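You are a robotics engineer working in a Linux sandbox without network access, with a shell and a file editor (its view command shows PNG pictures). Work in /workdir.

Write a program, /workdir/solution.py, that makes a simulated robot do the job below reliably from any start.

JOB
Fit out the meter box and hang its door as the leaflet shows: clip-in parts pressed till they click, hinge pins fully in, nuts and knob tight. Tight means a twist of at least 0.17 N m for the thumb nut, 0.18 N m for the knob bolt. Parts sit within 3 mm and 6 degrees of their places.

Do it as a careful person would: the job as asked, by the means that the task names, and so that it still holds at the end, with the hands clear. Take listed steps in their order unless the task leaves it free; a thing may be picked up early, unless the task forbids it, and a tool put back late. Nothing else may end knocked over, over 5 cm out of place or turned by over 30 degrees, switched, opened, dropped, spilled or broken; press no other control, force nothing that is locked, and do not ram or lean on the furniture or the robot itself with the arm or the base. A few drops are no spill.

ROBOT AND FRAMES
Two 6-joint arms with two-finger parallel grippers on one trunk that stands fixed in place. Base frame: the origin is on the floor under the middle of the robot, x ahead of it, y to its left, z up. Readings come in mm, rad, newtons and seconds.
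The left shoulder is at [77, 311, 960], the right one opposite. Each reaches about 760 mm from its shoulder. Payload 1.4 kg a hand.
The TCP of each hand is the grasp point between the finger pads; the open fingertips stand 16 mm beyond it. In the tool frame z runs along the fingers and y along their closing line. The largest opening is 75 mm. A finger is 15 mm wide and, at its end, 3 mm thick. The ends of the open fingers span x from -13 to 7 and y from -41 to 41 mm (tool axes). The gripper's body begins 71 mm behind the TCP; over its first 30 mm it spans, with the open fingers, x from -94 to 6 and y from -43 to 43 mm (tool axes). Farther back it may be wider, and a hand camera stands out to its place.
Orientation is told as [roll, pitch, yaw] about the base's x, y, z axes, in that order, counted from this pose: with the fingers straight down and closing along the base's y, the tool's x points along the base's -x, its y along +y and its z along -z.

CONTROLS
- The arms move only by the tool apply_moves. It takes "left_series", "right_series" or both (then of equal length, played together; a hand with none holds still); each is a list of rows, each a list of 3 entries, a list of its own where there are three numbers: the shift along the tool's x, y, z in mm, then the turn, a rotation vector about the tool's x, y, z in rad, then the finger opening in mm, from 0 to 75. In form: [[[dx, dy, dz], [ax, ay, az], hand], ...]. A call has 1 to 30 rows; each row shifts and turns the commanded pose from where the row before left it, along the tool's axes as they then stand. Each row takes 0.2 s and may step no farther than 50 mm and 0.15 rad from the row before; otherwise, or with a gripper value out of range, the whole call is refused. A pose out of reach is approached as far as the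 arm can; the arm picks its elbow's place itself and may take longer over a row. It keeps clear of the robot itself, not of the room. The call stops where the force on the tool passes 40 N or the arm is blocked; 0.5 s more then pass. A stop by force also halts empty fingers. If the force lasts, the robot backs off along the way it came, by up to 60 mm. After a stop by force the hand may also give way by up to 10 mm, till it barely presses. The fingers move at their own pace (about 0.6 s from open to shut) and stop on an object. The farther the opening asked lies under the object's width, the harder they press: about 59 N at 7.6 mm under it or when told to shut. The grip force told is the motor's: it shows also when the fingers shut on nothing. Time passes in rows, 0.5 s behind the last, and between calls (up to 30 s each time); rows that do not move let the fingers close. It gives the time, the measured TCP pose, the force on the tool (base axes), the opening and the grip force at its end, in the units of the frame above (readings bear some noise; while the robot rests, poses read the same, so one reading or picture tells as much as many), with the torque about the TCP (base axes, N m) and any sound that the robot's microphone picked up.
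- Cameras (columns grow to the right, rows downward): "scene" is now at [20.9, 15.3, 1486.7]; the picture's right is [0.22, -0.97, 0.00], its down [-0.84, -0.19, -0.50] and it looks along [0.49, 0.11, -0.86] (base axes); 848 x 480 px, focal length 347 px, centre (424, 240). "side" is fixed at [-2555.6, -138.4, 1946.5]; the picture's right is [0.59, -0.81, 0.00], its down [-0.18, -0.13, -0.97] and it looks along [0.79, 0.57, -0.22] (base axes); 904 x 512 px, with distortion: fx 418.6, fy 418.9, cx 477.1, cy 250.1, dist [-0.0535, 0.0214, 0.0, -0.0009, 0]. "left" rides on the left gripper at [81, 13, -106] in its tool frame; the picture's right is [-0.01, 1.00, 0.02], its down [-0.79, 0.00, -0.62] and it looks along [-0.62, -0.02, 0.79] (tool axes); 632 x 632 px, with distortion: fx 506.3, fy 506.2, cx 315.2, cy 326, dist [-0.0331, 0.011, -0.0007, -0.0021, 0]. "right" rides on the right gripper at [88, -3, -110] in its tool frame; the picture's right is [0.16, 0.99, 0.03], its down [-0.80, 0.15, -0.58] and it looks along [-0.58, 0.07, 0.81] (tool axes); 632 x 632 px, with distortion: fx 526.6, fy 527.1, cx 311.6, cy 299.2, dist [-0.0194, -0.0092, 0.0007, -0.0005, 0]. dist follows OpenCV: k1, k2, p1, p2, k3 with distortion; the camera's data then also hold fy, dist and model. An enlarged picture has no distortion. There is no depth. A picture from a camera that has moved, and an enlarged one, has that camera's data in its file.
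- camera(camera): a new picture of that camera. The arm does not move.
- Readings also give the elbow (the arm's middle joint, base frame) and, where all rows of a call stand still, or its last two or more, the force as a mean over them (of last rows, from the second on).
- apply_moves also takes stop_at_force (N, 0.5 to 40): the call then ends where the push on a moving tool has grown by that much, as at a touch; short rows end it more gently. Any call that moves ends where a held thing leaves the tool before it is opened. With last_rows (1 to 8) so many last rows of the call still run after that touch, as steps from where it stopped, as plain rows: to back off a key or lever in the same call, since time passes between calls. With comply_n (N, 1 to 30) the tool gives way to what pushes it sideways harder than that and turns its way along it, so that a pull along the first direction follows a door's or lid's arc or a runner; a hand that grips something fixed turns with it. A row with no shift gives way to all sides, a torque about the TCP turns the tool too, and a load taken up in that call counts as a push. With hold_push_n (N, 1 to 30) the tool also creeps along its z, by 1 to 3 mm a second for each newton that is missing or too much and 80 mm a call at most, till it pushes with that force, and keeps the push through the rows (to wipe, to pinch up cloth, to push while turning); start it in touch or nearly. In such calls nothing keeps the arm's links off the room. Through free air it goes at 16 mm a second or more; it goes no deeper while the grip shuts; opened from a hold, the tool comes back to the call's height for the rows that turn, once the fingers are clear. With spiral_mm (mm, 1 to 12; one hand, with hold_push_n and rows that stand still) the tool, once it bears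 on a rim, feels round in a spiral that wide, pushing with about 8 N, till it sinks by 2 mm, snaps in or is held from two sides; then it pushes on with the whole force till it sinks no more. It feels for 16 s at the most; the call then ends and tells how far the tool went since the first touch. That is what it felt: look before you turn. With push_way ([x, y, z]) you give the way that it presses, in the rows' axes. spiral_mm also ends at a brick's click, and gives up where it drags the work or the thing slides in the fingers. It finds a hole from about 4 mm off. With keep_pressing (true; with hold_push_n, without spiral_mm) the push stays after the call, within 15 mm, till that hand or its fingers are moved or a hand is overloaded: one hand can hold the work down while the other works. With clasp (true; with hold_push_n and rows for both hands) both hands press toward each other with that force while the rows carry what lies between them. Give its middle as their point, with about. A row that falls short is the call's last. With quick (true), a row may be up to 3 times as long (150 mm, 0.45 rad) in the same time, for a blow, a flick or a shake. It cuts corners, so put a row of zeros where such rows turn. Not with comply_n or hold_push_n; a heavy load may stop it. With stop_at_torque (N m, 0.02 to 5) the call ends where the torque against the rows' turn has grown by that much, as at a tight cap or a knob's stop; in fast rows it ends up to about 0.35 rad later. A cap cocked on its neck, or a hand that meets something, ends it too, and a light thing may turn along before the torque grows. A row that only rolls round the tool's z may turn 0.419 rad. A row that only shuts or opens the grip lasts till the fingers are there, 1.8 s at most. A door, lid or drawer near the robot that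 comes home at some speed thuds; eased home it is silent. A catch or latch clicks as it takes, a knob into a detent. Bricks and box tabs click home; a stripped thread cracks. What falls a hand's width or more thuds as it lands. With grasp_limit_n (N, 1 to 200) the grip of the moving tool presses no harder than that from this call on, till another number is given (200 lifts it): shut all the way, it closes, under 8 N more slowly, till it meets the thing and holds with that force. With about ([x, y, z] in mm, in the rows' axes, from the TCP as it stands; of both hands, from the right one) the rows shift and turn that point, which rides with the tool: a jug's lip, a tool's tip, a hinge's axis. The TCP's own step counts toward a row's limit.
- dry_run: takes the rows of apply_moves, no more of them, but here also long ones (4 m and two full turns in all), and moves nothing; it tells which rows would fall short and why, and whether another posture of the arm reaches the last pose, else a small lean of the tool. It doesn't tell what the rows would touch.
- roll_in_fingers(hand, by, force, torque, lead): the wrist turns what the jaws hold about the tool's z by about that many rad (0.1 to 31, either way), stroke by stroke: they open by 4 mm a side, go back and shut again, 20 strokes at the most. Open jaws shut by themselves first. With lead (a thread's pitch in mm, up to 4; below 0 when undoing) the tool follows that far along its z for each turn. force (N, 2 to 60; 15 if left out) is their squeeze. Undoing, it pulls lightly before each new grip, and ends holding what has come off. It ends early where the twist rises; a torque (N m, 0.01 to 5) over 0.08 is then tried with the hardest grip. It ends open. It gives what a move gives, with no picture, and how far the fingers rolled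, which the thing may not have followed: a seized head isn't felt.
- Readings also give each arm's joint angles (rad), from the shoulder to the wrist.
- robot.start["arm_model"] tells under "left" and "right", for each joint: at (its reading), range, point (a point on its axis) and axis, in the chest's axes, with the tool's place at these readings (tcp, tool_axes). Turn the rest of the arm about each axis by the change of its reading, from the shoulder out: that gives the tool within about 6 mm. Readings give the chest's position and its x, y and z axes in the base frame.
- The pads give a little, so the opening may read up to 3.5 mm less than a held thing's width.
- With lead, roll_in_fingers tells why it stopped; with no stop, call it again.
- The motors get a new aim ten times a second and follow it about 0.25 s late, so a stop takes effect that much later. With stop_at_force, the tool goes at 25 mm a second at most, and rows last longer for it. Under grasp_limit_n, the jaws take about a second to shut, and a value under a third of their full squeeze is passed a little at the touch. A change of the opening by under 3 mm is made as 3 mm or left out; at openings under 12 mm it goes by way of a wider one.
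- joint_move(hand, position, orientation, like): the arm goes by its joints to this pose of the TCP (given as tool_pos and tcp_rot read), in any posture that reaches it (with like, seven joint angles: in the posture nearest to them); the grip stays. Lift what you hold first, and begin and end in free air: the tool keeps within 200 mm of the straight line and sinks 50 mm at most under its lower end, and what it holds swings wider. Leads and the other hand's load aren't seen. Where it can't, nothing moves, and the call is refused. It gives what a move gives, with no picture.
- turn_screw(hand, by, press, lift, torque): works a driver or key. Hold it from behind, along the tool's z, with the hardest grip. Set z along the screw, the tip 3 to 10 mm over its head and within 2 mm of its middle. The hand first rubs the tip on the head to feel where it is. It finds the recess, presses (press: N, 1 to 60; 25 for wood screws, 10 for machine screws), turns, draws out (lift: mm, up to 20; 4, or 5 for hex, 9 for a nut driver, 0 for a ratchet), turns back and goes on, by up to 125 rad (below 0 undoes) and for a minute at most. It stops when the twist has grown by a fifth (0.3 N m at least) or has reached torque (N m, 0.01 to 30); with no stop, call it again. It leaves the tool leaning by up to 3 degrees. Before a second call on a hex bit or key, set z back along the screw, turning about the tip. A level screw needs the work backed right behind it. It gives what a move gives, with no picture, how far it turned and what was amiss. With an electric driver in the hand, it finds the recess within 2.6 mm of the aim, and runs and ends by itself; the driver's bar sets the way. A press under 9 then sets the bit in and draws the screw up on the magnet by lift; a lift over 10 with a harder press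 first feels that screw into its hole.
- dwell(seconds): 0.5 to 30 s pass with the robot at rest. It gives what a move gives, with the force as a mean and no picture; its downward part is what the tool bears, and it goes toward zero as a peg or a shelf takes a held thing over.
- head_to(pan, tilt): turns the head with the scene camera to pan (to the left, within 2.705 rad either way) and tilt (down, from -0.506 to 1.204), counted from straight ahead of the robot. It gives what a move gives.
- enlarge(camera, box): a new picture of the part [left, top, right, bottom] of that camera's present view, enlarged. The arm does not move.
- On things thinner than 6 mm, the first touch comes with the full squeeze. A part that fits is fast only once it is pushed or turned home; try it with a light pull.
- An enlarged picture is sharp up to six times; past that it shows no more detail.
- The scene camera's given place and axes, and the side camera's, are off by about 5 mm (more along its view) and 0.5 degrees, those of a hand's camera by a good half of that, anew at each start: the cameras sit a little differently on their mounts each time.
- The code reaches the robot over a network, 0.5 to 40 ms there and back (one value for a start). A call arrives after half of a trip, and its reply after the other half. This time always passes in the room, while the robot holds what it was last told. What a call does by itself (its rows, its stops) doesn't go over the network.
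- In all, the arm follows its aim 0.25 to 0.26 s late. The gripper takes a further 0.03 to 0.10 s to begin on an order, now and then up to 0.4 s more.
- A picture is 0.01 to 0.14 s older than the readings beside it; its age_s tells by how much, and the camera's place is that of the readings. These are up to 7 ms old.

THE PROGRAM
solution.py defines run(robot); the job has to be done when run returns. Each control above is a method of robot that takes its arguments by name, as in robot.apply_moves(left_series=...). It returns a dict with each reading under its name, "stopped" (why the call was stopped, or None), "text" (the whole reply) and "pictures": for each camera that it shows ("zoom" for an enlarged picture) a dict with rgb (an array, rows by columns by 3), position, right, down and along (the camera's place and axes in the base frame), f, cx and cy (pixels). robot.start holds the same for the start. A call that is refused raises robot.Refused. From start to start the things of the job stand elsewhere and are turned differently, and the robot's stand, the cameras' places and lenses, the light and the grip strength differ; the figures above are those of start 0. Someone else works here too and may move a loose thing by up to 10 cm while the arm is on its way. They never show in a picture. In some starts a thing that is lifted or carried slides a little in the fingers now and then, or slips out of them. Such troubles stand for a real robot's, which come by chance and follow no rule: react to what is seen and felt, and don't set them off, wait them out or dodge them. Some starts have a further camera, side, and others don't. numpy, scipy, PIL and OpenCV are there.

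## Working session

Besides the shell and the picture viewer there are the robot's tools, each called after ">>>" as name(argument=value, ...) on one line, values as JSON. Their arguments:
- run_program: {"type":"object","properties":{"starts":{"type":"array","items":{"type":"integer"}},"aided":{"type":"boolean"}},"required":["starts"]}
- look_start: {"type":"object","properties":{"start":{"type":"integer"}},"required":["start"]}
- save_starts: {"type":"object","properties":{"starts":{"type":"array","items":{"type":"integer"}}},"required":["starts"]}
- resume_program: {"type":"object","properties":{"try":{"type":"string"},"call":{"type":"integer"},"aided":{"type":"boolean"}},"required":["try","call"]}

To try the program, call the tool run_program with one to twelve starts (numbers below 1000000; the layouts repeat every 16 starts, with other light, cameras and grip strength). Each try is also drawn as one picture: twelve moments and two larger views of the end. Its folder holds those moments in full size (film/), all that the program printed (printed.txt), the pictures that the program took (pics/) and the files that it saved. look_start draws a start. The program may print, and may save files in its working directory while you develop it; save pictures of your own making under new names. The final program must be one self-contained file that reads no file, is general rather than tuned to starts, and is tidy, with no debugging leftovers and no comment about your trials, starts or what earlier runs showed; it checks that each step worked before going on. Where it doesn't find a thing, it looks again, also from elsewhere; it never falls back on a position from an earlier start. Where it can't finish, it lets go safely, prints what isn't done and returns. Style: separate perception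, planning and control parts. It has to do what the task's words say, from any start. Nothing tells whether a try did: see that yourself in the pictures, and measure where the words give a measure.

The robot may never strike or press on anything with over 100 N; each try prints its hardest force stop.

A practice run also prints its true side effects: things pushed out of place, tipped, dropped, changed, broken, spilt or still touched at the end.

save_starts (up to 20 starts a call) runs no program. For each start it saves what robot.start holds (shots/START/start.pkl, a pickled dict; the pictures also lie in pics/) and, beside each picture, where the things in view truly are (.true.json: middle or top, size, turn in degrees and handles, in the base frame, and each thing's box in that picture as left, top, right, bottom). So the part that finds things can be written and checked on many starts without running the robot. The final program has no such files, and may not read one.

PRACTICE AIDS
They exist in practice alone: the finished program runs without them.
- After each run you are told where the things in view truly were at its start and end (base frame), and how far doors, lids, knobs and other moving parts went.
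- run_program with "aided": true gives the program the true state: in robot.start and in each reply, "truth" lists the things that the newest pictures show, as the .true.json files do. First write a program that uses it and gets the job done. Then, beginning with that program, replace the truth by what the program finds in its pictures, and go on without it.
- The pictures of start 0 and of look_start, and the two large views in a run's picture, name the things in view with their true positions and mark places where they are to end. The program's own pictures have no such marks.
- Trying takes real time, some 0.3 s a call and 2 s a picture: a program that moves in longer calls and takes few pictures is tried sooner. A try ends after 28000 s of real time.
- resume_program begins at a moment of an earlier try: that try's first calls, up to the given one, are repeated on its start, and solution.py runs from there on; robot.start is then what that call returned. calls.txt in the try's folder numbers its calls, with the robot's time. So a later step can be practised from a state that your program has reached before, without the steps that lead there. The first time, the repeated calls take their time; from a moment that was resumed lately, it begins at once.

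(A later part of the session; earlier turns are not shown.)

```bash
cd /workdir && cat src/f_world.py; cat exp/dev3.py; cat mk.sh
```

```text
# ======================================================================================
# Perception, part 4: the state of the bench.
# ======================================================================================

HEAD_PAN, HEAD_TILT, TILE = 0.08, 0.92, np.array([159, 90])
SURE = 0.2
KIT = ((DOOR, 1), (FUSE_BOARD, 1), (METER, 1), (WINDOW, 1), (KNOB, 1), (SWITCH, 1), (COVER, 1), (CARRIER, 3), (LINK, 1),
       (CABLE_GROMMET, 2), (EARTH_GROMMET, 1), (NUT, 2), (PIN, 2))


class Trouble(Exception):
    """Something was not found, or an action did not come out as it should."""


class Part:
    """One part of the kit: where it is (None while that is not known) and the step that has fitted it, if any."""

    def __init__(self, kind, body=None):
        self.kind, self.body, self.fitted, self.failed_grasps = kind, body, None, []


class World:
    """Keeps track of the box on its board and of the parts, by the head's and the hands' cameras."""

    def __init__(self, robot):
        self.robot, self.parts, self.home, self.greys = robot, [], None, {}
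        start = robot.start
        self.calibration = Calibration({
            hand: inverse(pose_from_reading(start[hand + "_tool_pos"], start[hand + "_tcp_rot"]))
            @ camera_pose(start["pictures"][hand]) for hand in HANDS})

    @property
    def box(self):
        return self.calibration.box

    @property
    def jig(self):
        box = self.box
        return [box, Body(BOARD, box.pose, box.scale), Body(RACK_SHAPE, box.pose, box.scale)]

    def bodies(self, *without):
        return self.jig + [part.body for part in self.parts if part.body and part not in without]

    def relief(self, *without):
        return bench_relief(self.home, self.bodies(*without))

    def whole_view(self):
        return View(self.robot.camera(camera="scene")["pictures"]["scene"])

    def scene_view(self, points):
        """A sharp view from the head of the region round some points."""
        pixels = self.overview.project(points)
        low, high = np.clip([pixels.min(0) - 6, pixels.max(0) + 6], 0, self.overview.size)
        counts = np.maximum(np.ceil((high - low) / (TILE - 1)), 1).astype(int)
        first = np.clip((low + high - counts * (TILE - 1)) / 2, 0, None).astype(int)
        corners = [np.minimum(first + index * (TILE - 1), self.overview.size - TILE) for index in np.ndindex(*counts)]
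        tiles = [self.robot.enlarge(camera="scene", box=[*c.tolist(), *(c + TILE).tolist()]) for c in corners]
        return View(stitch([tile["pictures"]["zoom"] for tile in tiles]), self.calibration.mount("scene"))

    def hand_view(self, arm):
        picture = self.robot.camera(camera=arm.hand)["pictures"][arm.hand]
        arm.note_pose(camera_pose(picture) @ inverse(self.calibration.mounts[arm.hand]))
        view = View(picture, arm.tool @ self.calibration.mount(arm.hand))
        view.blockers = [Body(gripper_shape(round(arm.width)), arm.tool)] + ([arm.held] if arm.part else [])
        return view

    def find_box(self):
        """Turns the head to the bench and finds the box."""
        for pan, tilt in ((0, 0), (0.12, -0.05), (-0.12, 0.05)):
            self.robot.head_to(pan=HEAD_PAN + pan, tilt=HEAD_TILT + tilt)
            view = self.overview = self.whole_view()
            self.calibration.mounts["scene"] = view.pose
            places = itertools.product(range(450, 771, 80), range(-240, 321, 80), range(-105, -74, 5))
            hits = [slide(view, Body(BOX, pose((x, y, 765), rot(Z * yaw * DEG)), 0.96), 14) for x, y, yaw in places]
            self.calibration.box = max(hits, key=lambda hit: hit[0])[1]
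            sharp, motion, middle = self.scene_view(self.jig[1].corners), np.eye(4), self.box.middle
            for picture, across, along, lean, turn, count in (
                    (view, 4, 40, 0.01, 0.05, 1), (view, 2, 15, 0.012, 0.012, 3),
                    (sharp.reduced(2), 1.5, 5, 0.008, 0.004, 3), (sharp, 2, 2, 0.004, 0.004, 3)):
                doubt = spread([across, across, along], 0, frame(Y, middle - view.eye)) + spread(0, [lean, lean, turn])
                fit = align([picture], [body.at(motion @ body.pose) for body in self.jig[:count]], doubt, limit=1200)
                motion = fit.motion @ motion
            if fit.score > 0.3:
                fit = Fit(pose_twist(motion, middle), middle, fit.score, fit.information, fit.samples)
                return self.calibration.learn(self._among_jig("scene"), sharp, fit, spread(0.3, 0.001))
        raise Trouble("the box was not found")

    def _among_jig(self, camera, arm=None):
        """A function that gives a camera's pose among the jig's bodies as they now stand, by the filter's state."""
        then = self.box

        def place():
            now, eye = self.box, (arm.tool if arm else np.eye(4)) @ self.calibration.mount(camera)
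            return then.place(pose(now.local(eye[:3, 3]), now.pose[:3, :3].T @ eye[:3, :3]))

        return place

    def sight_fingers(self, arm, view):
        """Learns from the empty fingers' outline how the camera sits on the hand."""
        view = copy.copy(view)
        view.pose, view.blockers = self.calibration.mount(arm.hand), []
        return self.calibration.observe(lambda: self.calibration.mount(arm.hand), view,
                                        [Body(gripper_shape(round(arm.width, 1)), np.eye(4))], np.zeros(3),
                                        spread(0.3, 0.01), 0.35)

    def sight(self, arm, view, pivot, least=0.3):
        """Learns from the things in a hand's view where the hand is. Tells whether they were recognised."""
        self.calibration.wander(arm.hand, 30)
        camera = self._among_jig(arm.hand, arm)
        view.move_to(camera())
        firm, loose = self._firm_and_loose()
        return self.calibration.observe(camera, view, firm, pivot, spread(0.15, 0.001), least, loose).score >= least

    def sight_part(self, arm, view, part):
        """Corrects a lying part's place, and the hand's height over it, from a view. Tells whether it was there."""
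        body, near = part.body, [other for other in self.bodies(part) if other.distance(part.body.middle) < 200]
        turn = min(3.0 / body.radius, 0.1)
        doubt, least = spread([2.2, 2.2, 0.5], [0.25 * turn, 0.25 * turn, 0.8 * turn]), part.kind.least_score
        eye = view.pose
        fit = self.calibration.observe(self._among_jig(arm.hand, arm), view, [body], body.middle, doubt, least, near)
        if fit.score >= least:
            twist = pose_twist(view.pose @ inverse(eye) @ fit.motion, body.middle)
            twist = np.linalg.solve(fit.information + np.linalg.inv(doubt @ doubt.T), fit.information @ twist)
            part.body = body.at(twist_pose(twist, body.middle) @ body.pose)
        return fit.score >= least

    def sight_depth(self, view, part, axis=Z):
        """Corrects how deep a part sits in its seat. Tells whether it is seen there, or None if the seat is hidden."""
        doubt = spread([0.8, 0.8, 2.5], [0.005, 0.005, 0.22 if part.kind.round else 0.005], frame(X + Y, axis))
        fit = align([view], [part.body], doubt, None, self.bodies(part))
        if fit.samples < 25:
            return None
        if fit.score > part.kind.least_score:
            part.body = part.body.at(shifted(part.body.pose, axis * (fit.twist[:3] @ axis)))
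        return fit.score > part.kind.least_score

    def sight_load(self, arm, view, doubt=2.0):
        """Corrects how a part sits in the fingers. Tells whether the view, as far as it shows the part, agrees."""
        tool, held = arm.tool, arm.held
        view = copy.copy(view)
        view.blockers = view.blockers[:1]
        turn = min(doubt / held.radius, 0.12)
        across = spread([doubt, 0.6, 0.15 * doubt ** 2], 0, frame(tool[:3, 1], held.middle - view.eye))
        fit = align([view], [held], across + spread(0, [0.012, max(turn, 0.04), 0.012], tool),
                    apply(tool, (0, 0, 8)), self.bodies(), 200)
        if fit.score > arm.part.kind.least_score and fit.samples > 40:
            arm.load = held.at(inverse(tool) @ fit.motion @ held.pose)
        return fit.score > arm.part.kind.least_score or fit.samples <= 40

    def take_stock(self):
        """Fixes the box's place as known and finds all the parts."""
        self.calibration.settle("box", "scene")
        box = self.home = self.box
        self.overview.pose = self.calibration.mount("scene")
        self.parts = [Part(kind) for kind, count in KIT for _ in range(count)]
        for part, place in zip((part for part in self.parts if part.kind in (KNOB, PIN)), (KNOB_IN_RACK, *PINS_IN_RACK)):
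            part.body = Body(part.kind.shape, box.place(place), box.scale)
        self.survey()

    def move_jig(self, motion):
        """Notes that the board has slid, with all that is on it."""
        self.calibration.box = self.box.at(motion @ self.box.pose)
        for part in self.parts:
            part.body = part.body and part.body.at(motion @ part.body.pose)

    def track_jig(self, doubt=3.0):
        """Finds from the head how far the board has slid."""
        def found(share):
            firm, loose = self._firm_and_loose()
            level = spread([share, min(share, 15), 0], [0, 0, min(share, 20) / 250])
            fit = (align_widely(view, firm, level, self.box.middle, loose) if share > 5
                   else align([view], firm, level, self.box.middle, loose, limit=1200))
            if fit.score > 0.3:
                self.move_jig(twist_pose(fit.twist * [1, 1, 0, 0, 0, 1], fit.pivot))
            return fit.score > 0.3

        for doubt in (doubt, 50.0):
            view = self.scene_view(self.jig[1].corners if doubt > 5 else self.box.corners)
            if found(doubt) and (doubt <= 5 or found(2.0)):
                return
        raise Trouble("the box is not seen where it should be")

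    def _firm_and_loose(self):
        return (self.jig + [part.body for part in self.parts if part.body and part.fitted],
                [part.body for part in self.parts if part.body and not part.fitted])

    def finder(self, view, camera):
        return Finder(view, self.box, self.home, self.greys[camera])

    def note_grey(self, view, camera):
        """Notes, from a view of the empty box, how steel looks to a camera."""
        pixels = view.project(self.box.world(np.random.default_rng(0).uniform(BOX.low, BOX.high, (400, 3))))
        seen = view.shows(pixels)
        for body in view.blockers:
            seen &= ~body.hides(view.at_height(pixels, self.box.pose[2, 3]), view.eye)
        if camera not in self.greys and seen.sum() > 100:
            self.greys[camera] = np.median(view.rgb[tuple(pixels[seen, ::-1].astype(int).T)], axis=0)

    def survey(self):
        """Looks over the whole bench for the parts whose place is not known, or that have left it."""
        area = rectangle(2 * BENCH_HALF, (BENCH_FRONT - 10, BOARD_Y[1] + 70), BOARD_TOP)
        view = self.scene_view(np.vstack([self.box.world(area), self.home.world(area)]))
        self.note_grey(view, "scene")
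        finder, earlier = self.finder(view, "scene"), collections.defaultdict(list)
        for part in self.parts:
            if part.body and not part.fitted:
                guess = finder.recheck(part.kind, part.body, self.bodies(part))
                part.body = guess.body if guess.score > part.kind.least_score + SURE else None
                earlier[part.kind] += [] if part.body else [guess]
        for margin in (SURE, -0.03):
            self.find_missing(finder, margin, earlier)

    def find_missing(self, finder, margin=0.1, earlier=None):
        """Takes the guesses for missing parts whose score lies by a margin over the least one."""
        for kind in dict.fromkeys(part.kind for part in self.parts if not part.body):
            missing = [part for part in self.parts if part.kind is kind and not part.body]
            ground = self.relief(*(part for part in self.parts if not (part.fitted or part.kind.large)))
            guesses = finder.find(kind, len(missing), self.bodies(), ground, earlier[kind] if earlier else ())
            for part, guess in zip(missing, guesses):
                if guess.score > kind.least_score + margin:
                    part.body = guess.body


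import pickle, time, os, traceback
np.set_printoptions(precision=2,suppress=True,linewidth=200)
class Spy:
    def __init__(s,r): s.r=r; s.start=r.start; s.Refused=r.Refused; s.n=0; s.truth=[]; s.last=r.start; s.t0=time.time()
    def __getattr__(s,name):
        f=getattr(s.r,name)
        def g(**kw):
            s.n+=1; o=f(**kw)
            if o.get('truth'): s.truth=o['truth']
            if 'left_tool_pos' in o:
                s.last=o
                if name=='apply_moves' and note().strip(): log('NOTE',note())
            return o
        return g
SPY=[None]
def stamp(): return f'[{SPY[0].n} {SPY[0].last["clock"]:.0f}s]'
def log(*a): print(stamp(),*a,file=open('log.txt','a'))
def say(*a): print(stamp(),*a,flush=True); log(*a)
def note(): return ' | '.join(l for l in SPY[0].last['text'].split('\n') if not l.startswith(('clock','left','right','chest','head','stops so far')))
def tr(name): return [(t['centre'],t['yaw'],t['tilt']) for t in SPY[0].truth if t['name']==name]
def drawn(v,bs,name,others=(),zoom=1):
    im=cv2.resize(v.rgb,None,fx=zoom,fy=zoom,interpolation=cv2.INTER_CUBIC)
    if bs:
        e=EdgeSet(v,bs,others,np.zeros(3),3000)
        for u in (e.pixels+.5)*zoom-.5: cv2.circle(im,tuple((u*16).astype(int)),6,(255,0,255),-1,cv2.LINE_AA,4)
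    os.makedirs('dbg',exist_ok=True); cv2.imwrite(f'dbg/{SPY[0].n:04d}_{name.replace(" ","_")}.jpg',im[:,:,::-1],[1,85])
_align=align
LAST=[None]
def align(*a,**k):
    LAST[0]=_align(*a,**k); return LAST[0]
def fs(): f=LAST[0]; return f'{f.score:.2f} n{f.samples} {f.twist[:3].round(1)} {(f.twist[3:]/DEG).round(1)}'
def hook(cls,name,after=None,before=None):
    f=getattr(cls,name)
    def g(s,*a,**k):
        if before: before(s,*a,**k)
        r=f(s,*a,**k)
        if after: after(s,r,*a,**k)
        return r
    setattr(cls,name,g)
def off(arm,place,world):
    d=arm.held.pose@inverse(place); R=world.box.pose[:3,:3]; t=pose_twist(d,place[:3,3]); return f'{(t[:3]@R).round(1)} {(t[3:]@R/DEG).round(1)}'
def lean(T): return f'{math.acos(np.clip(-T[2,2],-1,1))/DEG:.0f}'
hook(World,'sight',lambda s,r,arm,view,*a,**k: log('   sight',fs()))
hook(World,'sight_part',lambda s,r,arm,view,part,*a,**k:(log('   part',part.kind.name,fs()),drawn(view,[part.body],'part_'+part.kind.name)))
hook(World,'sight_depth',lambda s,r,view,part,*a,**k:(log('   depth',part.kind.name,r,fs()),drawn(view,[part.body],'depth_'+part.kind.name,s.bodies(part))))
def _load(s,r,arm,view,*a,**k):
    log('   load',fs(),'w',arm.width); v=copy.copy(view); v.blockers=v.blockers[:1]; drawn(v,[arm.held]+s.jig[:1]+[p.body for p in s.parts if p.fitted and p.body],'load_'+arm.part.kind.name)
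hook(World,'sight_load',_load)
hook(World,'track_jig',lambda s,r,*a,**k:log('   jig',fs(),s.calibration['box']))
FD=[None]
hook(World,'finder',lambda s,r,*a:FD.__setitem__(0,r))
hook(World,'survey',lambda s,r,*a:(log('survey missing',[p.kind.name for p in s.parts if not p.body]),drawn(FD[0].view.reduced(2),[p.body for p in s.parts if p.body and not p.fitted],'survey')))
hook(Finder,'recheck',lambda s,r,kind,body,*a:r.score<kind.least_score+.25 and log('   recheck',kind.name,body.middle.round(),round(r.score,2),fs()))
hook(Finder,'find',lambda s,r,kind,*a:log('   find',kind.name,[(round(float(g.score),2),g.body.middle.round()) for g in r]))
hook(Arm,'home_in',lambda s,r,goal,*a,**k:log('   home',(s.tool-goal)[:3,3].round(1)))
ARC=[0]
hook(Arm,'arc',lambda s,r,t,a,ang,*x:ARC.__setitem__(0,ang))
hook(Arm,'follow',lambda s,r,p:(ARC[0]<0 and log(f'   twist {s.twist:.2f} by {ARC[0]/DEG:.0f}',s.width,lean(s.tool),(s.posture.lead/DEG).round(1)),ARC.__setitem__(0,0)))
hook(Fitter,'misfit',lambda s,r,*a:log('  misfit',np.round(r,1)))
hook(Arm,'glide',lambda s,r,goal,*a,**k: a and norm(a[0])>5 and log('   push',round(norm(a[0])),(s.tool-goal)[:3,3].round(1),SPY[0].last[s.hand+'_wrist_force']))
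hook(Handler,'pick',lambda s,r,part,grasp,*a:say('NO ROOM',part.kind.name) if not r else log('pick',part.kind.name,grasp.hand,f'{grasp.width:.1f} reads {r.width} lean',lean(r.tool),'grip',SPY[0].last[r.hand+'_grip_force'],'tip',apply(inverse(r.load.pose),(0,0,FINGERTIP)).round(1),'plan',apply(grasp.tool,(0,0,FINGERTIP)).round(1)))
hook(Handler,'check',lambda s,r,arm,place,*a:log('  off',off(arm,place,s.world),'lean',lean(arm.tool)))
def _ti(s,t): say('TROUBLE',str(t)[:100]); log(str(t)[100:],''.join([f'{x.name}:{x.lineno} ' for x in traceback.extract_stack()[-12:-1] if x.name!='g']))
Trouble.__init__=_ti
hook(Fitter,'carry_out',lambda s,r,st:checkpoint(s,st.kind.name))
hook(Fitter,'draw_near',lambda s,r:checkpoint(s,'pulled'),lambda s:checkpoint(s,'bearings'))
hook(Fitter,'clear_up',lambda s,r:(checkpoint(s,'end'),say('home off',s.world.home.local(s.world.box.pose[:3,3])[:2].round(),round((yaw_of(s.world.box.pose)-yaw_of(s.world.home.pose))/DEG,1),f'{time.time()-SPY[0].t0:.0f}s real {time.process_time():.0f}s cpu')))
_run=run
def run(robot): SPY[0]=Spy(robot); _run(SPY[0])
class Pk(pickle.Pickler):
    def persistent_id(s,o):
        if isinstance(o,Spy): return 'SPY'
        if isinstance(o,(Kind,Shape,type)):
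            for k,v in globals().items():
                if v is o: return k
                if isinstance(v,Kind) and v.shape is o: return k+'.shape'
class Un(pickle.Unpickler):
    def persistent_load(s,k): return SPY[0] if k=='SPY' else eval(k)
def checkpoint(h,tag=''):
    with open(f'state{SPY[0].n}.pkl','wb') as f: Pk(f).dump(h.__dict__)
    log('CHECKPOINT',tag,f'{time.time()-SPY[0].t0:.0f}s real {time.process_time():.0f}s cpu')
def restore(robot,run,n):
    SPY[0]=Spy(robot); h=Fitter.__new__(Fitter); h.__dict__.update(Un(open(f'/workdir/runs/{run}/state{n}.pkl','rb')).load()); SPY[0].n=n; return h
#!/bin/bash
cd /workdir; cat src/*.py ${@/#/exp/} > solution.py; python3 -c "exec(compile(open('solution.py').read(),'solution.py','exec'))"
```

```bash
cd /workdir && cat src/a_geometry.py src/f_calibration.py; cat tools/ed.py tools/state.py
```

```text
"""Fits out the meter box and hangs its door.

Perception fits solid models of the kit to the edges in the cameras' pictures, which also calibrates the arms.
Planning picks grasps, places to regrasp and ways through the air. Control moves the soft arms, fits the parts
in the leaflet's order, checks each step and recovers from trouble.
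"""

import collections
import contextlib
import copy
import functools
import itertools
import math

import cv2
import numpy as np
from scipy import ndimage

# ======================================================================================
# Geometry.  Lengths are in mm, angles in rad; a pose is a 4 x 4 matrix.
# ======================================================================================

X, Y, Z = np.eye(3)
DEG = math.pi / 180


def norm(v):
    return float(np.linalg.norm(v))


def unit(v):
    v = np.asarray(v, float)
    return v / np.sqrt((v * v).sum(-1, keepdims=True) + 1e-24)


def cross(a, b):
    a, b = np.asarray(a, float), np.asarray(b, float)
    return a[..., [1, 2, 0]] * b[..., [2, 0, 1]] - a[..., [2, 0, 1]] * b[..., [1, 2, 0]]


def wrap(angle, period=2 * math.pi):
    return (angle + period / 2) % period - period / 2


def rot(vector):
    """Rotation matrix of a rotation vector."""
    return cv2.Rodrigues(np.asarray(vector, float))[0]


def rotvec(matrix):
    """Rotation vector of a rotation matrix."""
    m = np.asarray(matrix, float)[:3, :3]
    v = np.array([m[2, 1] - m[1, 2], m[0, 2] - m[2, 0], m[1, 0] - m[0, 1]]) / 2
    sine, cosine = norm(v), (np.trace(m) - 1) / 2
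    if cosine < -0.999:
        axis = unit((m + m.T - 2 * cosine * np.eye(3))[np.argmax(np.diag(m))])
        return axis * math.copysign(math.atan2(sine, cosine), axis @ v)
    return v if sine < 1e-9 else v * math.atan2(sine, cosine) / sine


def pose(position=(0, 0, 0), rotation=None):
    t = np.eye(4)
    t[:3, 3] = position
    if rotation is not None:
        t[:3, :3] = rotation
    return t


def inverse(t):
    return pose(-t[:3, :3].T @ t[:3, 3], t[:3, :3].T)


def apply(t, points):
    return np.asarray(points, float) @ t[:3, :3].T + t[:3, 3]


def shifted(t, offset):
    """The pose moved by an offset given in the outer frame."""
    return pose(t[:3, 3] + offset, t[:3, :3])


def turned(t, vector, about):
    """The pose turned by a rotation vector about a point, both in the outer frame."""
    r = rot(vector)
    return pose(about + r @ (t[:3, 3] - about), r @ t[:3, :3])


def blend(a, b, share):
    turn = rotvec(a[:3, :3].T @ b[:3, :3])
    return pose(a[:3, 3] + share * (b[:3, 3] - a[:3, 3]), a[:3, :3] @ rot(share * turn))


def gap(a, b):
    """Distance and angle between two poses."""
    return norm(a[:3, 3] - b[:3, 3]), norm(rotvec(a[:3, :3].T @ b[:3, :3]))


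def yaw_of(t):
    return math.atan2(t[1, 0], t[0, 0])


def swing(a, b):
    """The smallest rotation that takes direction a to direction b."""
    a, b = unit(a), unit(b)
    axis = cross(a, b)
    if norm(axis) < 1e-9 and a @ b < 0:
        return rot(math.pi * unit(cross(a, X if abs(a[0]) < 0.9 else Y)))
    return rot(unit(axis) * math.atan2(norm(axis), a @ b))


def frame(y_axis, z_axis):
    """Rotation with the given z axis and a y axis as near as can be to the given one."""
    z = unit(z_axis)
    x = unit(cross(y_axis, z))
    return np.column_stack([x, cross(z, x), z])


# ======================================================================================
# Arm kinematics.  Joints are counted alike for both arms, as the right one reads them.
# ======================================================================================

HANDS = ("left", "right")
TOOL_DOWN = np.diag([-1.0, 1.0, -1.0])
ARM_BASE = {"left": np.array([60.0, 300.0, 960.0]), "right": np.array([60.0, -300.0, 960.0])}
SHOULDER_OUT, UPPER_ARM, FOREARM, WRIST_LINK = 20.0, 264.0, 252.24, 74.0
FOREARM_BEND, LEAST_BEND = 0.2402, 0.12
TCP_FROM_WRIST = np.array([44.0, 0.0, 166.3])
JOINT_LOW = np.array([-2.58, -1.535, 0.035, -1.535, -1.535, -2.059])
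JOINT_HIGH = np.array([2.58, 2.059, 3.054, 1.535, 1.535, 2.059])
STIFFNESS = np.array([80e3, 80e3, 80e3, 10e3, 10e3, 10e3])
HAND_WEIGHT, HAND_MIDDLE = 8.8, (-39.0, 0.0, -96.0)


def friction(joints):
    """How far each joint's command has to lead before the joint moves."""
    return np.array([0.28, 0.52 + 0.62 * abs(math.sin(joints[1])), 0.35, 0.35, 0.42, 0.34]) * DEG


def sweep(turns):
    """About how far the gripper's outermost points go with these turns of the joints."""
    return norm(turns * [500, 450, 300, 220, 180, 200])


class Chain:
    """An arm's links on a base; `offset` is how far its joints truly stand beyond their readings."""

    def __init__(self, base, offset=np.zeros(6)):
        self.base, self.offset = base, offset

    def frames(self, q):
        """A point on each joint's axis, these axes, and the tool's pose."""
        plane = rot(q[0] * Z)
        out, side = plane[:, 0], plane[:, 1]
        pitch = q[1] + q[2] + q[3]
        points = [0 * Z, SHOULDER_OUT * out]
        for length, angle in ((UPPER_ARM, q[1]), (FOREARM, q[1] + q[2] - FOREARM_BEND), (WRIST_LINK, pitch), (0, 0)):
            points.append(points[-1] + length * (math.sin(angle) * out + math.cos(angle) * Z))
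        wrist = plane @ rot(pitch * Y)
        r = wrist @ rot(q[4] * X) @ rot(q[5] * Z)
        axes = np.array([Z, side, side, side, wrist[:, 0], r[:, 2]]) @ self.base[:3, :3].T
        return apply(self.base, points), axes, self.base @ pose(points[-1] + r @ TCP_FROM_WRIST, r)

    def forward(self, q):
        return self.frames(q)[2]

    def torques(self, q, force, at):
        """The joints' torques that exert a force at a point, which is given in the tool's frame."""
        points, axes, tool = self.frames(q)
        return cross(axes, apply(tool, at) - points) @ force

    def solve(self, tools):
        """Joints for a stack of tool poses, and their margin to the joints' limits (rad) or to full stretch (100 mm)."""
        tools = inverse(self.base) @ np.asarray(tools)
        r = tools[..., :3, :3]
        wrist = tools[..., :3, 3] - r @ TCP_FROM_WRIST
        q1 = np.arctan2(wrist[..., 1], wrist[..., 0])
        c, s = np.cos(q1)[..., None], np.sin(q1)[..., None]
        out, side = c * r[..., 0, :] + s * r[..., 1, :], c * r[..., 1, :] - s * r[..., 0, :]
        pitch = wrap(np.arctan2(out[..., 2], r[..., 2, 2]) - 2.0) + 2.0
        q5 = -np.arcsin(np.clip(side[..., 2], -1, 1))
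        q6 = np.arctan2(side[..., 0], side[..., 1])
        far = np.hypot(wrist[..., 0], wrist[..., 1]) - SHOULDER_OUT - WRIST_LINK * np.sin(pitch)
        high = wrist[..., 2] - WRIST_LINK * np.cos(pitch)
        cosine = (far ** 2 + high ** 2 - UPPER_ARM ** 2 - FOREARM ** 2) / (2 * UPPER_ARM * FOREARM)
        bend = np.arccos(np.clip(cosine, -1, 1))
        q2 = np.arctan2(far, high) - np.arctan2(FOREARM * np.sin(bend), UPPER_ARM + FOREARM * np.cos(bend))
        q3 = bend + FOREARM_BEND
        q = np.stack([q1, q2, q3, pitch - q2 - q3, q5, q6], -1)
        slack = (UPPER_ARM + FOREARM) * math.cos((LEAST_BEND + max(self.offset[2], 0)) / 2) - np.hypot(far, high)
        low, high = JOINT_LOW + np.maximum(self.offset, 0), JOINT_HIGH + np.minimum(self.offset, 0)
        return q, np.minimum(np.minimum(q - low, high - q).min(-1), slack / 100)

    def outward(self, point):
        return unit((point - self.base[:3, 3]) * [1, 1, 0])

    def reach_for(self, tool):
        """Joints for a tool pose, leaning the tool outward about its TCP if it is out of reach."""
        side, leans = cross(self.outward(tool[:3, 3]), Z), np.arange(0, 0.7, 0.02)
        joints, margins = self.solve([turned(tool, lean * side, tool[:3, 3]) for lean in leans])
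        return np.clip(joints[np.argmax(np.minimum(margins, 0.1) - 0.05 * leans)], JOINT_LOW + 0.05, JOINT_HIGH - 0.05)


AS_READ = {hand: Chain(pose(ARM_BASE[hand])) for hand in HANDS}


def pose_from_reading(position, angles):
    roll, pitch, yaw = angles
    return pose(position, rot(yaw * Z) @ rot(pitch * Y) @ rot(roll * X) @ TOOL_DOWN)


def angles_of(tool):
    r = tool[:3, :3] @ TOOL_DOWN
    return [math.atan2(r[2, 1], r[2, 2]), -math.asin(np.clip(r[2, 0], -1, 1)), math.atan2(r[1, 0], r[0, 0])]



# ======================================================================================
# Perception, part 3: where the hands and the cameras truly are.
# ======================================================================================

PLAY, FLEX = -np.array([0.16, 0.08, 0.05, 0.03, 0.05, 0.06]) * DEG, 0.07
DRIFT = np.append(np.array([0.15, 0.12, 0.15, 0.28, 0.3, 0.3]) * DEG, [1.2, 1.2, 1.2])
Posture = collections.namedtuple("Posture", "reading lead")


class Calibration:
    """A Kalman filter over the box's place and size, the cameras' mounts and the errors of the arms' readings.

    An arm's base stands a little off. A joint's true angle is its reading plus a fixed offset, some play and
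    flex against the way it is strained, and a small drift that holds only near the latest look.
    """

    def __init__(self, mounts):
        fields = {"box": (np.zeros(5), [25, 25, 25, 0.04, 0.04]),
                  "scene": (np.zeros(6), [6, 6, 9, 0.01, 0.01, 0.01])}
        for hand in HANDS:
            fields[hand] = np.zeros(6), [3, 3, 3.5, 0.005, 0.005, 0.005]
            fields[hand, "base"] = np.array([0, 0, 0, 0, -0.4 * DEG, 0]), [4, 4, 4, 0.5 * DEG, 0.5 * DEG, 0]
            fields[hand, "offset"] = np.zeros(6), np.array([1.5, 1.5, 2, 3, 3, 3]) * DEG
            fields[hand, "play"] = PLAY, np.full(6, 0.08 * DEG)
            fields[hand, "drift"] = np.zeros(9), DRIFT
        ends = np.cumsum([len(mean) for mean, _ in fields.values()])
        self.slot = {name: slice(end - len(mean), end) for (name, (mean, _)), end in zip(fields.items(), ends)}
        self.state = np.concatenate([mean for mean, _ in fields.values()])
        self.covariance = np.diag(np.concatenate([deviation for _, deviation in fields.values()]) ** 2)
        self.mounts = mounts

    def __getitem__(self, name):
        return self.state[self.slot[name]]

    @property
    def box(self):
        *position, yaw, scale = self["box"]
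        return Body(BOX, pose(position, rot(yaw * Z)), scale)

    @box.setter
    def box(self, body):
        self["box"][:] = *body.pose[:3, 3], yaw_of(body.pose), body.scale

    def mount(self, camera):
        """A hand camera's pose in its tool's frame; the scene camera's in the room."""
        return self.mounts[camera] @ pose(self[camera][:3], rot(self[camera][3:]))

    def chain(self, hand):
        base = self[hand, "base"]
        return Chain(pose(ARM_BASE[hand] + base[:3] + self[hand, "drift"][6:], rot(base[3:])), self[hand, "offset"])

    def error(self, hand, posture):
        """True joint angles less their readings; a posture's lead is how far the command lies ahead of these."""
        offset, slack = self[hand, "offset"], friction(posture.reading)
        strain = np.clip(posture.lead / slack, -1, 1)
        borne = AS_READ[hand].torques(posture.reading + offset, HAND_WEIGHT * Z, HAND_MIDDLE) / STIFFNESS
        flex = FLEX * (borne + posture.lead - strain * slack)
        return offset + self[hand, "drift"][:6] + self[hand, "play"] * strain - flex

    def settle(self, *names):
        """From now on these fields count as known."""
        for name in names:
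            self.covariance[self.slot[name]] = self.covariance[:, self.slot[name]] = 0

    def wander(self, hand, way):
        """Forgets a share of an arm's drift, the more the farther (mm) it goes."""
        slot, kept = self.slot[hand, "drift"], math.exp(-way / 300)
        self.state[slot] *= kept
        self.covariance[slot] *= kept
        self.covariance[:, slot] *= kept
        self.covariance[slot, slot] += (1 - kept ** 2) * np.diag(DRIFT ** 2)

    def _slopes(self, camera, view, pivot):
        """The twist by which things should seem moved in the view, and how that changes with the state."""
        state, here = self.state, pose_twist(view.pose @ inverse(camera()), pivot)
        slopes = np.zeros((6, len(state)))
        for index in np.flatnonzero(np.diag(self.covariance)):
            self.state = state.copy()
            self.state[index] += 1e-6
            slopes[:, index] = (pose_twist(view.pose @ inverse(camera()), pivot) - here) / 1e-6
        self.state = state
        return here, slopes

    def learn(self, camera, view, fit, noise):
        """Takes in a fit of bodies whose places are known but for `noise` (see `spread`).

        `camera()` gives the camera's pose among these bodies by the filter's state.
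        """
        noise, before = noise @ noise.T + np.linalg.inv(fit.information + np.diag([1e-4] * 3 + [1] * 3)), self.state
        for _ in range(3 if norm(fit.twist[:3]) > 6 else 1):
            expected, slopes = self._slopes(camera, view, fit.pivot)
            gain = self.covariance @ slopes.T @ np.linalg.inv(slopes @ self.covariance @ slopes.T + noise)
            self.state = before + gain @ (fit.twist - expected + slopes @ (self.state - before))
        keep = np.eye(len(before)) - gain @ slopes
        self.covariance = keep @ self.covariance @ keep.T + gain @ noise @ gain.T
        view.move_to(camera())

    def observe(self, camera, view, bodies, pivot, noise, least, blockers=()):
        """Fits the bodies to the view and, if the score is at least `least`, learns from that. Gives the fit."""
        slopes = self._slopes(camera, view, pivot)[1]
        doubt = 1.5 * np.linalg.cholesky(slopes @ self.covariance @ slopes.T + noise @ noise.T)
        wide = norm(doubt[:3]) > 12
        fit = align_widely(view, bodies, doubt, pivot, blockers) if wide else align([view], bodies, doubt, pivot, blockers)
        if fit.score >= least:
            self.learn(camera, view, fit, noise)
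        return fit
def sub(f,a,b,n=1):
    f='/workdir/'+f; s=open(f).read(); assert a in s,(f,a); open(f,'w').write(s.replace(a,b,n))
def cut(f,a,b,new):
    """replace from the start of a up to (not including) b"""
    f='/workdir/'+f; s=open(f).read(); i=s.index(a); j=s.index(b,i+1) if b else len(s); open(f,'w').write(s[:i]+new+s[j:])
"""from state import *; h=load(run,n): a checkpoint, offline"""
import glob,sys
exec(compile(''.join(open(f).read() for f in sorted(glob.glob('/workdir/src/*.py')))+open('/workdir/exp/dev3.py').read(),'solution.py','exec'))
from sheet import sheet
import json
def log(*a): pass
def drawn(*a,**k): pass
class R0: start={'clock':0}; Refused=Exception
def load(run,n): return restore(R0,run,n)
def pic(run,n):
    f=glob.glob(f'/workdir/runs/{run}/pics/{n:03d}_*.png')[0]; p=json.load(open(f[:-3]+'json')); p['rgb']=cv2.imread(f)[:,:,::-1].copy(); return p
import functools
@functools.lru_cache(None)
def picmap(run):
    c=[int(l.split()[0]) for l in open(f'/workdir/runs/{run}/calls.txt') if l.split()[-1] in('camera','enlarge')]
    f=sorted((x for x in glob.glob(f'/workdir/runs/{run}/pics/*.png') if not os.path.basename(x).startswith('000_')),key=lambda x:int(os.path.basename(x).split('_')[0]))
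    assert len(c)>=len(f),(len(c),len(f))
    return dict(zip(c[len(c)-len(f):],f))
def pic(run,n):
    f=picmap(run)[n]; p=json.load(open(f[:-3]+'json')); p['rgb']=cv2.imread(f)[:,:,::-1].copy(); p['name']=f.split('_')[-1][:-4]; return p
```

```bash
cd /workdir && grep -n -B8 -A6 "pop" runs/037_start1/log.txt | cut -c1-200; grep -n -B8 -A10 "pop" runs/037_start3/log.txt | cut -c1-200; grep -c pop runs/03[5-7]*/log.txt; sed -n 288,296p runs/037_start1/calls.txt
```

```text
201-[287 431s]   off [ 1.  -2.4  9.4] [-2.2 -0.  -0.3] lean 2
202-[289 433s]    sight 0.53 n334 [ 0.7  0.1 -0. ] [ 0.1 -0.1  0. ]
203-[289 433s]    load 0.75 n61 [-0.1 -0.  -0.1] [-0.2 -1.2  0. ] w 22.8
204-[289 433s]   off [0.3 0.3 1.1] [ 1.3 -0.2 -0.1] lean 0
205-[289 433s]   misfit [1.4 0.4]
206-[290 434s]    push 10 [-0.  -0.   1.8] [-2.5, -0.2, 11.7]
207-[291 436s] NOTE heard: snap
208-[291 436s]    push 16 [-0.1 -0.3  1.8] [-1.3, 2.1, 16.7]
209:[292 437s] NOTE heard: pop
210-[295 440s] CHECKPOINT cable grommet 565s real 38s cpu
211-[298 445s]    jig 0.63 n1200 [-0.2  0.3  0. ] [0.  0.  0.1] [468.96 -60.34 760.14  -1.65   0.94]
212-[301 453s]    sight 0.65 n95 [ 0.5  0.1 -0.6] [ 0.2 -0.4 -0.3]
213-[301 453s]    part earth grommet 0.84 n130 [0.7 0.4 1.1] [ 0.9 -0.3  0.4]
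214-[301 453s]    part case door 0.71 n117 [ 0.9 -0.4 -0. ] [ 0.  -0.1 -0.1]
215-[305 461s]    home [-1.3 -0.3 -1.1]
194-[284 404s]   off [ 0.4 -2.6 10.5] [-0.7 -0.4 -0.1] lean 28
195-[286 406s]    sight 0.56 n413 [-0.  -0.6  0.2] [-0. -0. -0.]
196-[286 406s]    load 0.45 n36 [-0.7  0.   0.5] [ 3.4 -1.  -0.1] w 18.5
197-[286 406s]   off [-2.6  0.8  3.1] [-0.1  0.7  0.2] lean 27
198-[286 406s]   misfit [3.2 2.7]
199-[287 407s]    push 10 [1.5 2.4 3.1] [1.1, 1.3, 14.9]
200-[288 408s] NOTE heard: snap
201-[288 408s]    push 16 [2.1 3.2 3.1] [-0.5, 2.5, 18.8]
202:[289 410s] NOTE heard: pop
203-[290 411s] NOTE heard: snap
204-[292 413s] CHECKPOINT earth grommet 555s real 35s cpu
205-[296 422s]    jig 0.69 n1200 [-0.3 -0.1  0. ] [0.  0.  0.1] [497.49 126.85 758.29  -1.67   0.94]
206-[298 428s]    sight 0.85 n34 [0.7 1.  0.4] [ 0.  -0.1  0. ]
207-[298 428s]    part fuse board 0.73 n500 [ 2.  -0.7 -0.3] [-0.  -0.   0.2]
208-[302 436s]    home [ 0.2  0.6 -0.8]
209-[303 436s]    sight 0.88 n42 [0.1 0.2 0.1] [ 0. -0.  0.]
210-[303 436s]    part fuse board 0.70 n500 [ 0.4  0.3 -0.4] [ 0. -0.  0.]
211-[306 439s]    load 0.71 n500 [-0.1 -0.2  0. ] [ 0.  -0.2  0.2] w 50.2
212-[306 439s] pick fuse board right 49.1 reads 50.2 lean 1 grip 56.3 tip [29.3 23.9  5.9] plan [29.  24.   6.9]
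runs/035_start0/log.txt:0
runs/036_start0/log.txt:0
runs/036_start2/log.txt:0
runs/036_start3/log.txt:0
runs/036_start4/log.txt:0
runs/037_start1/log.txt:1
runs/037_start2/log.txt:0
runs/037_start3/log.txt:1
runs/037_start6/log.txt:0
288 433.3 s apply_moves
289 433.3 s camera
290 434.5 s apply_moves
291 435.6 s apply_moves
292 437.0 s apply_moves
293 437.9 s apply_moves
294 439.2 s apply_moves
295 440.4 s apply_moves
296 445.4 s apply_moves
```

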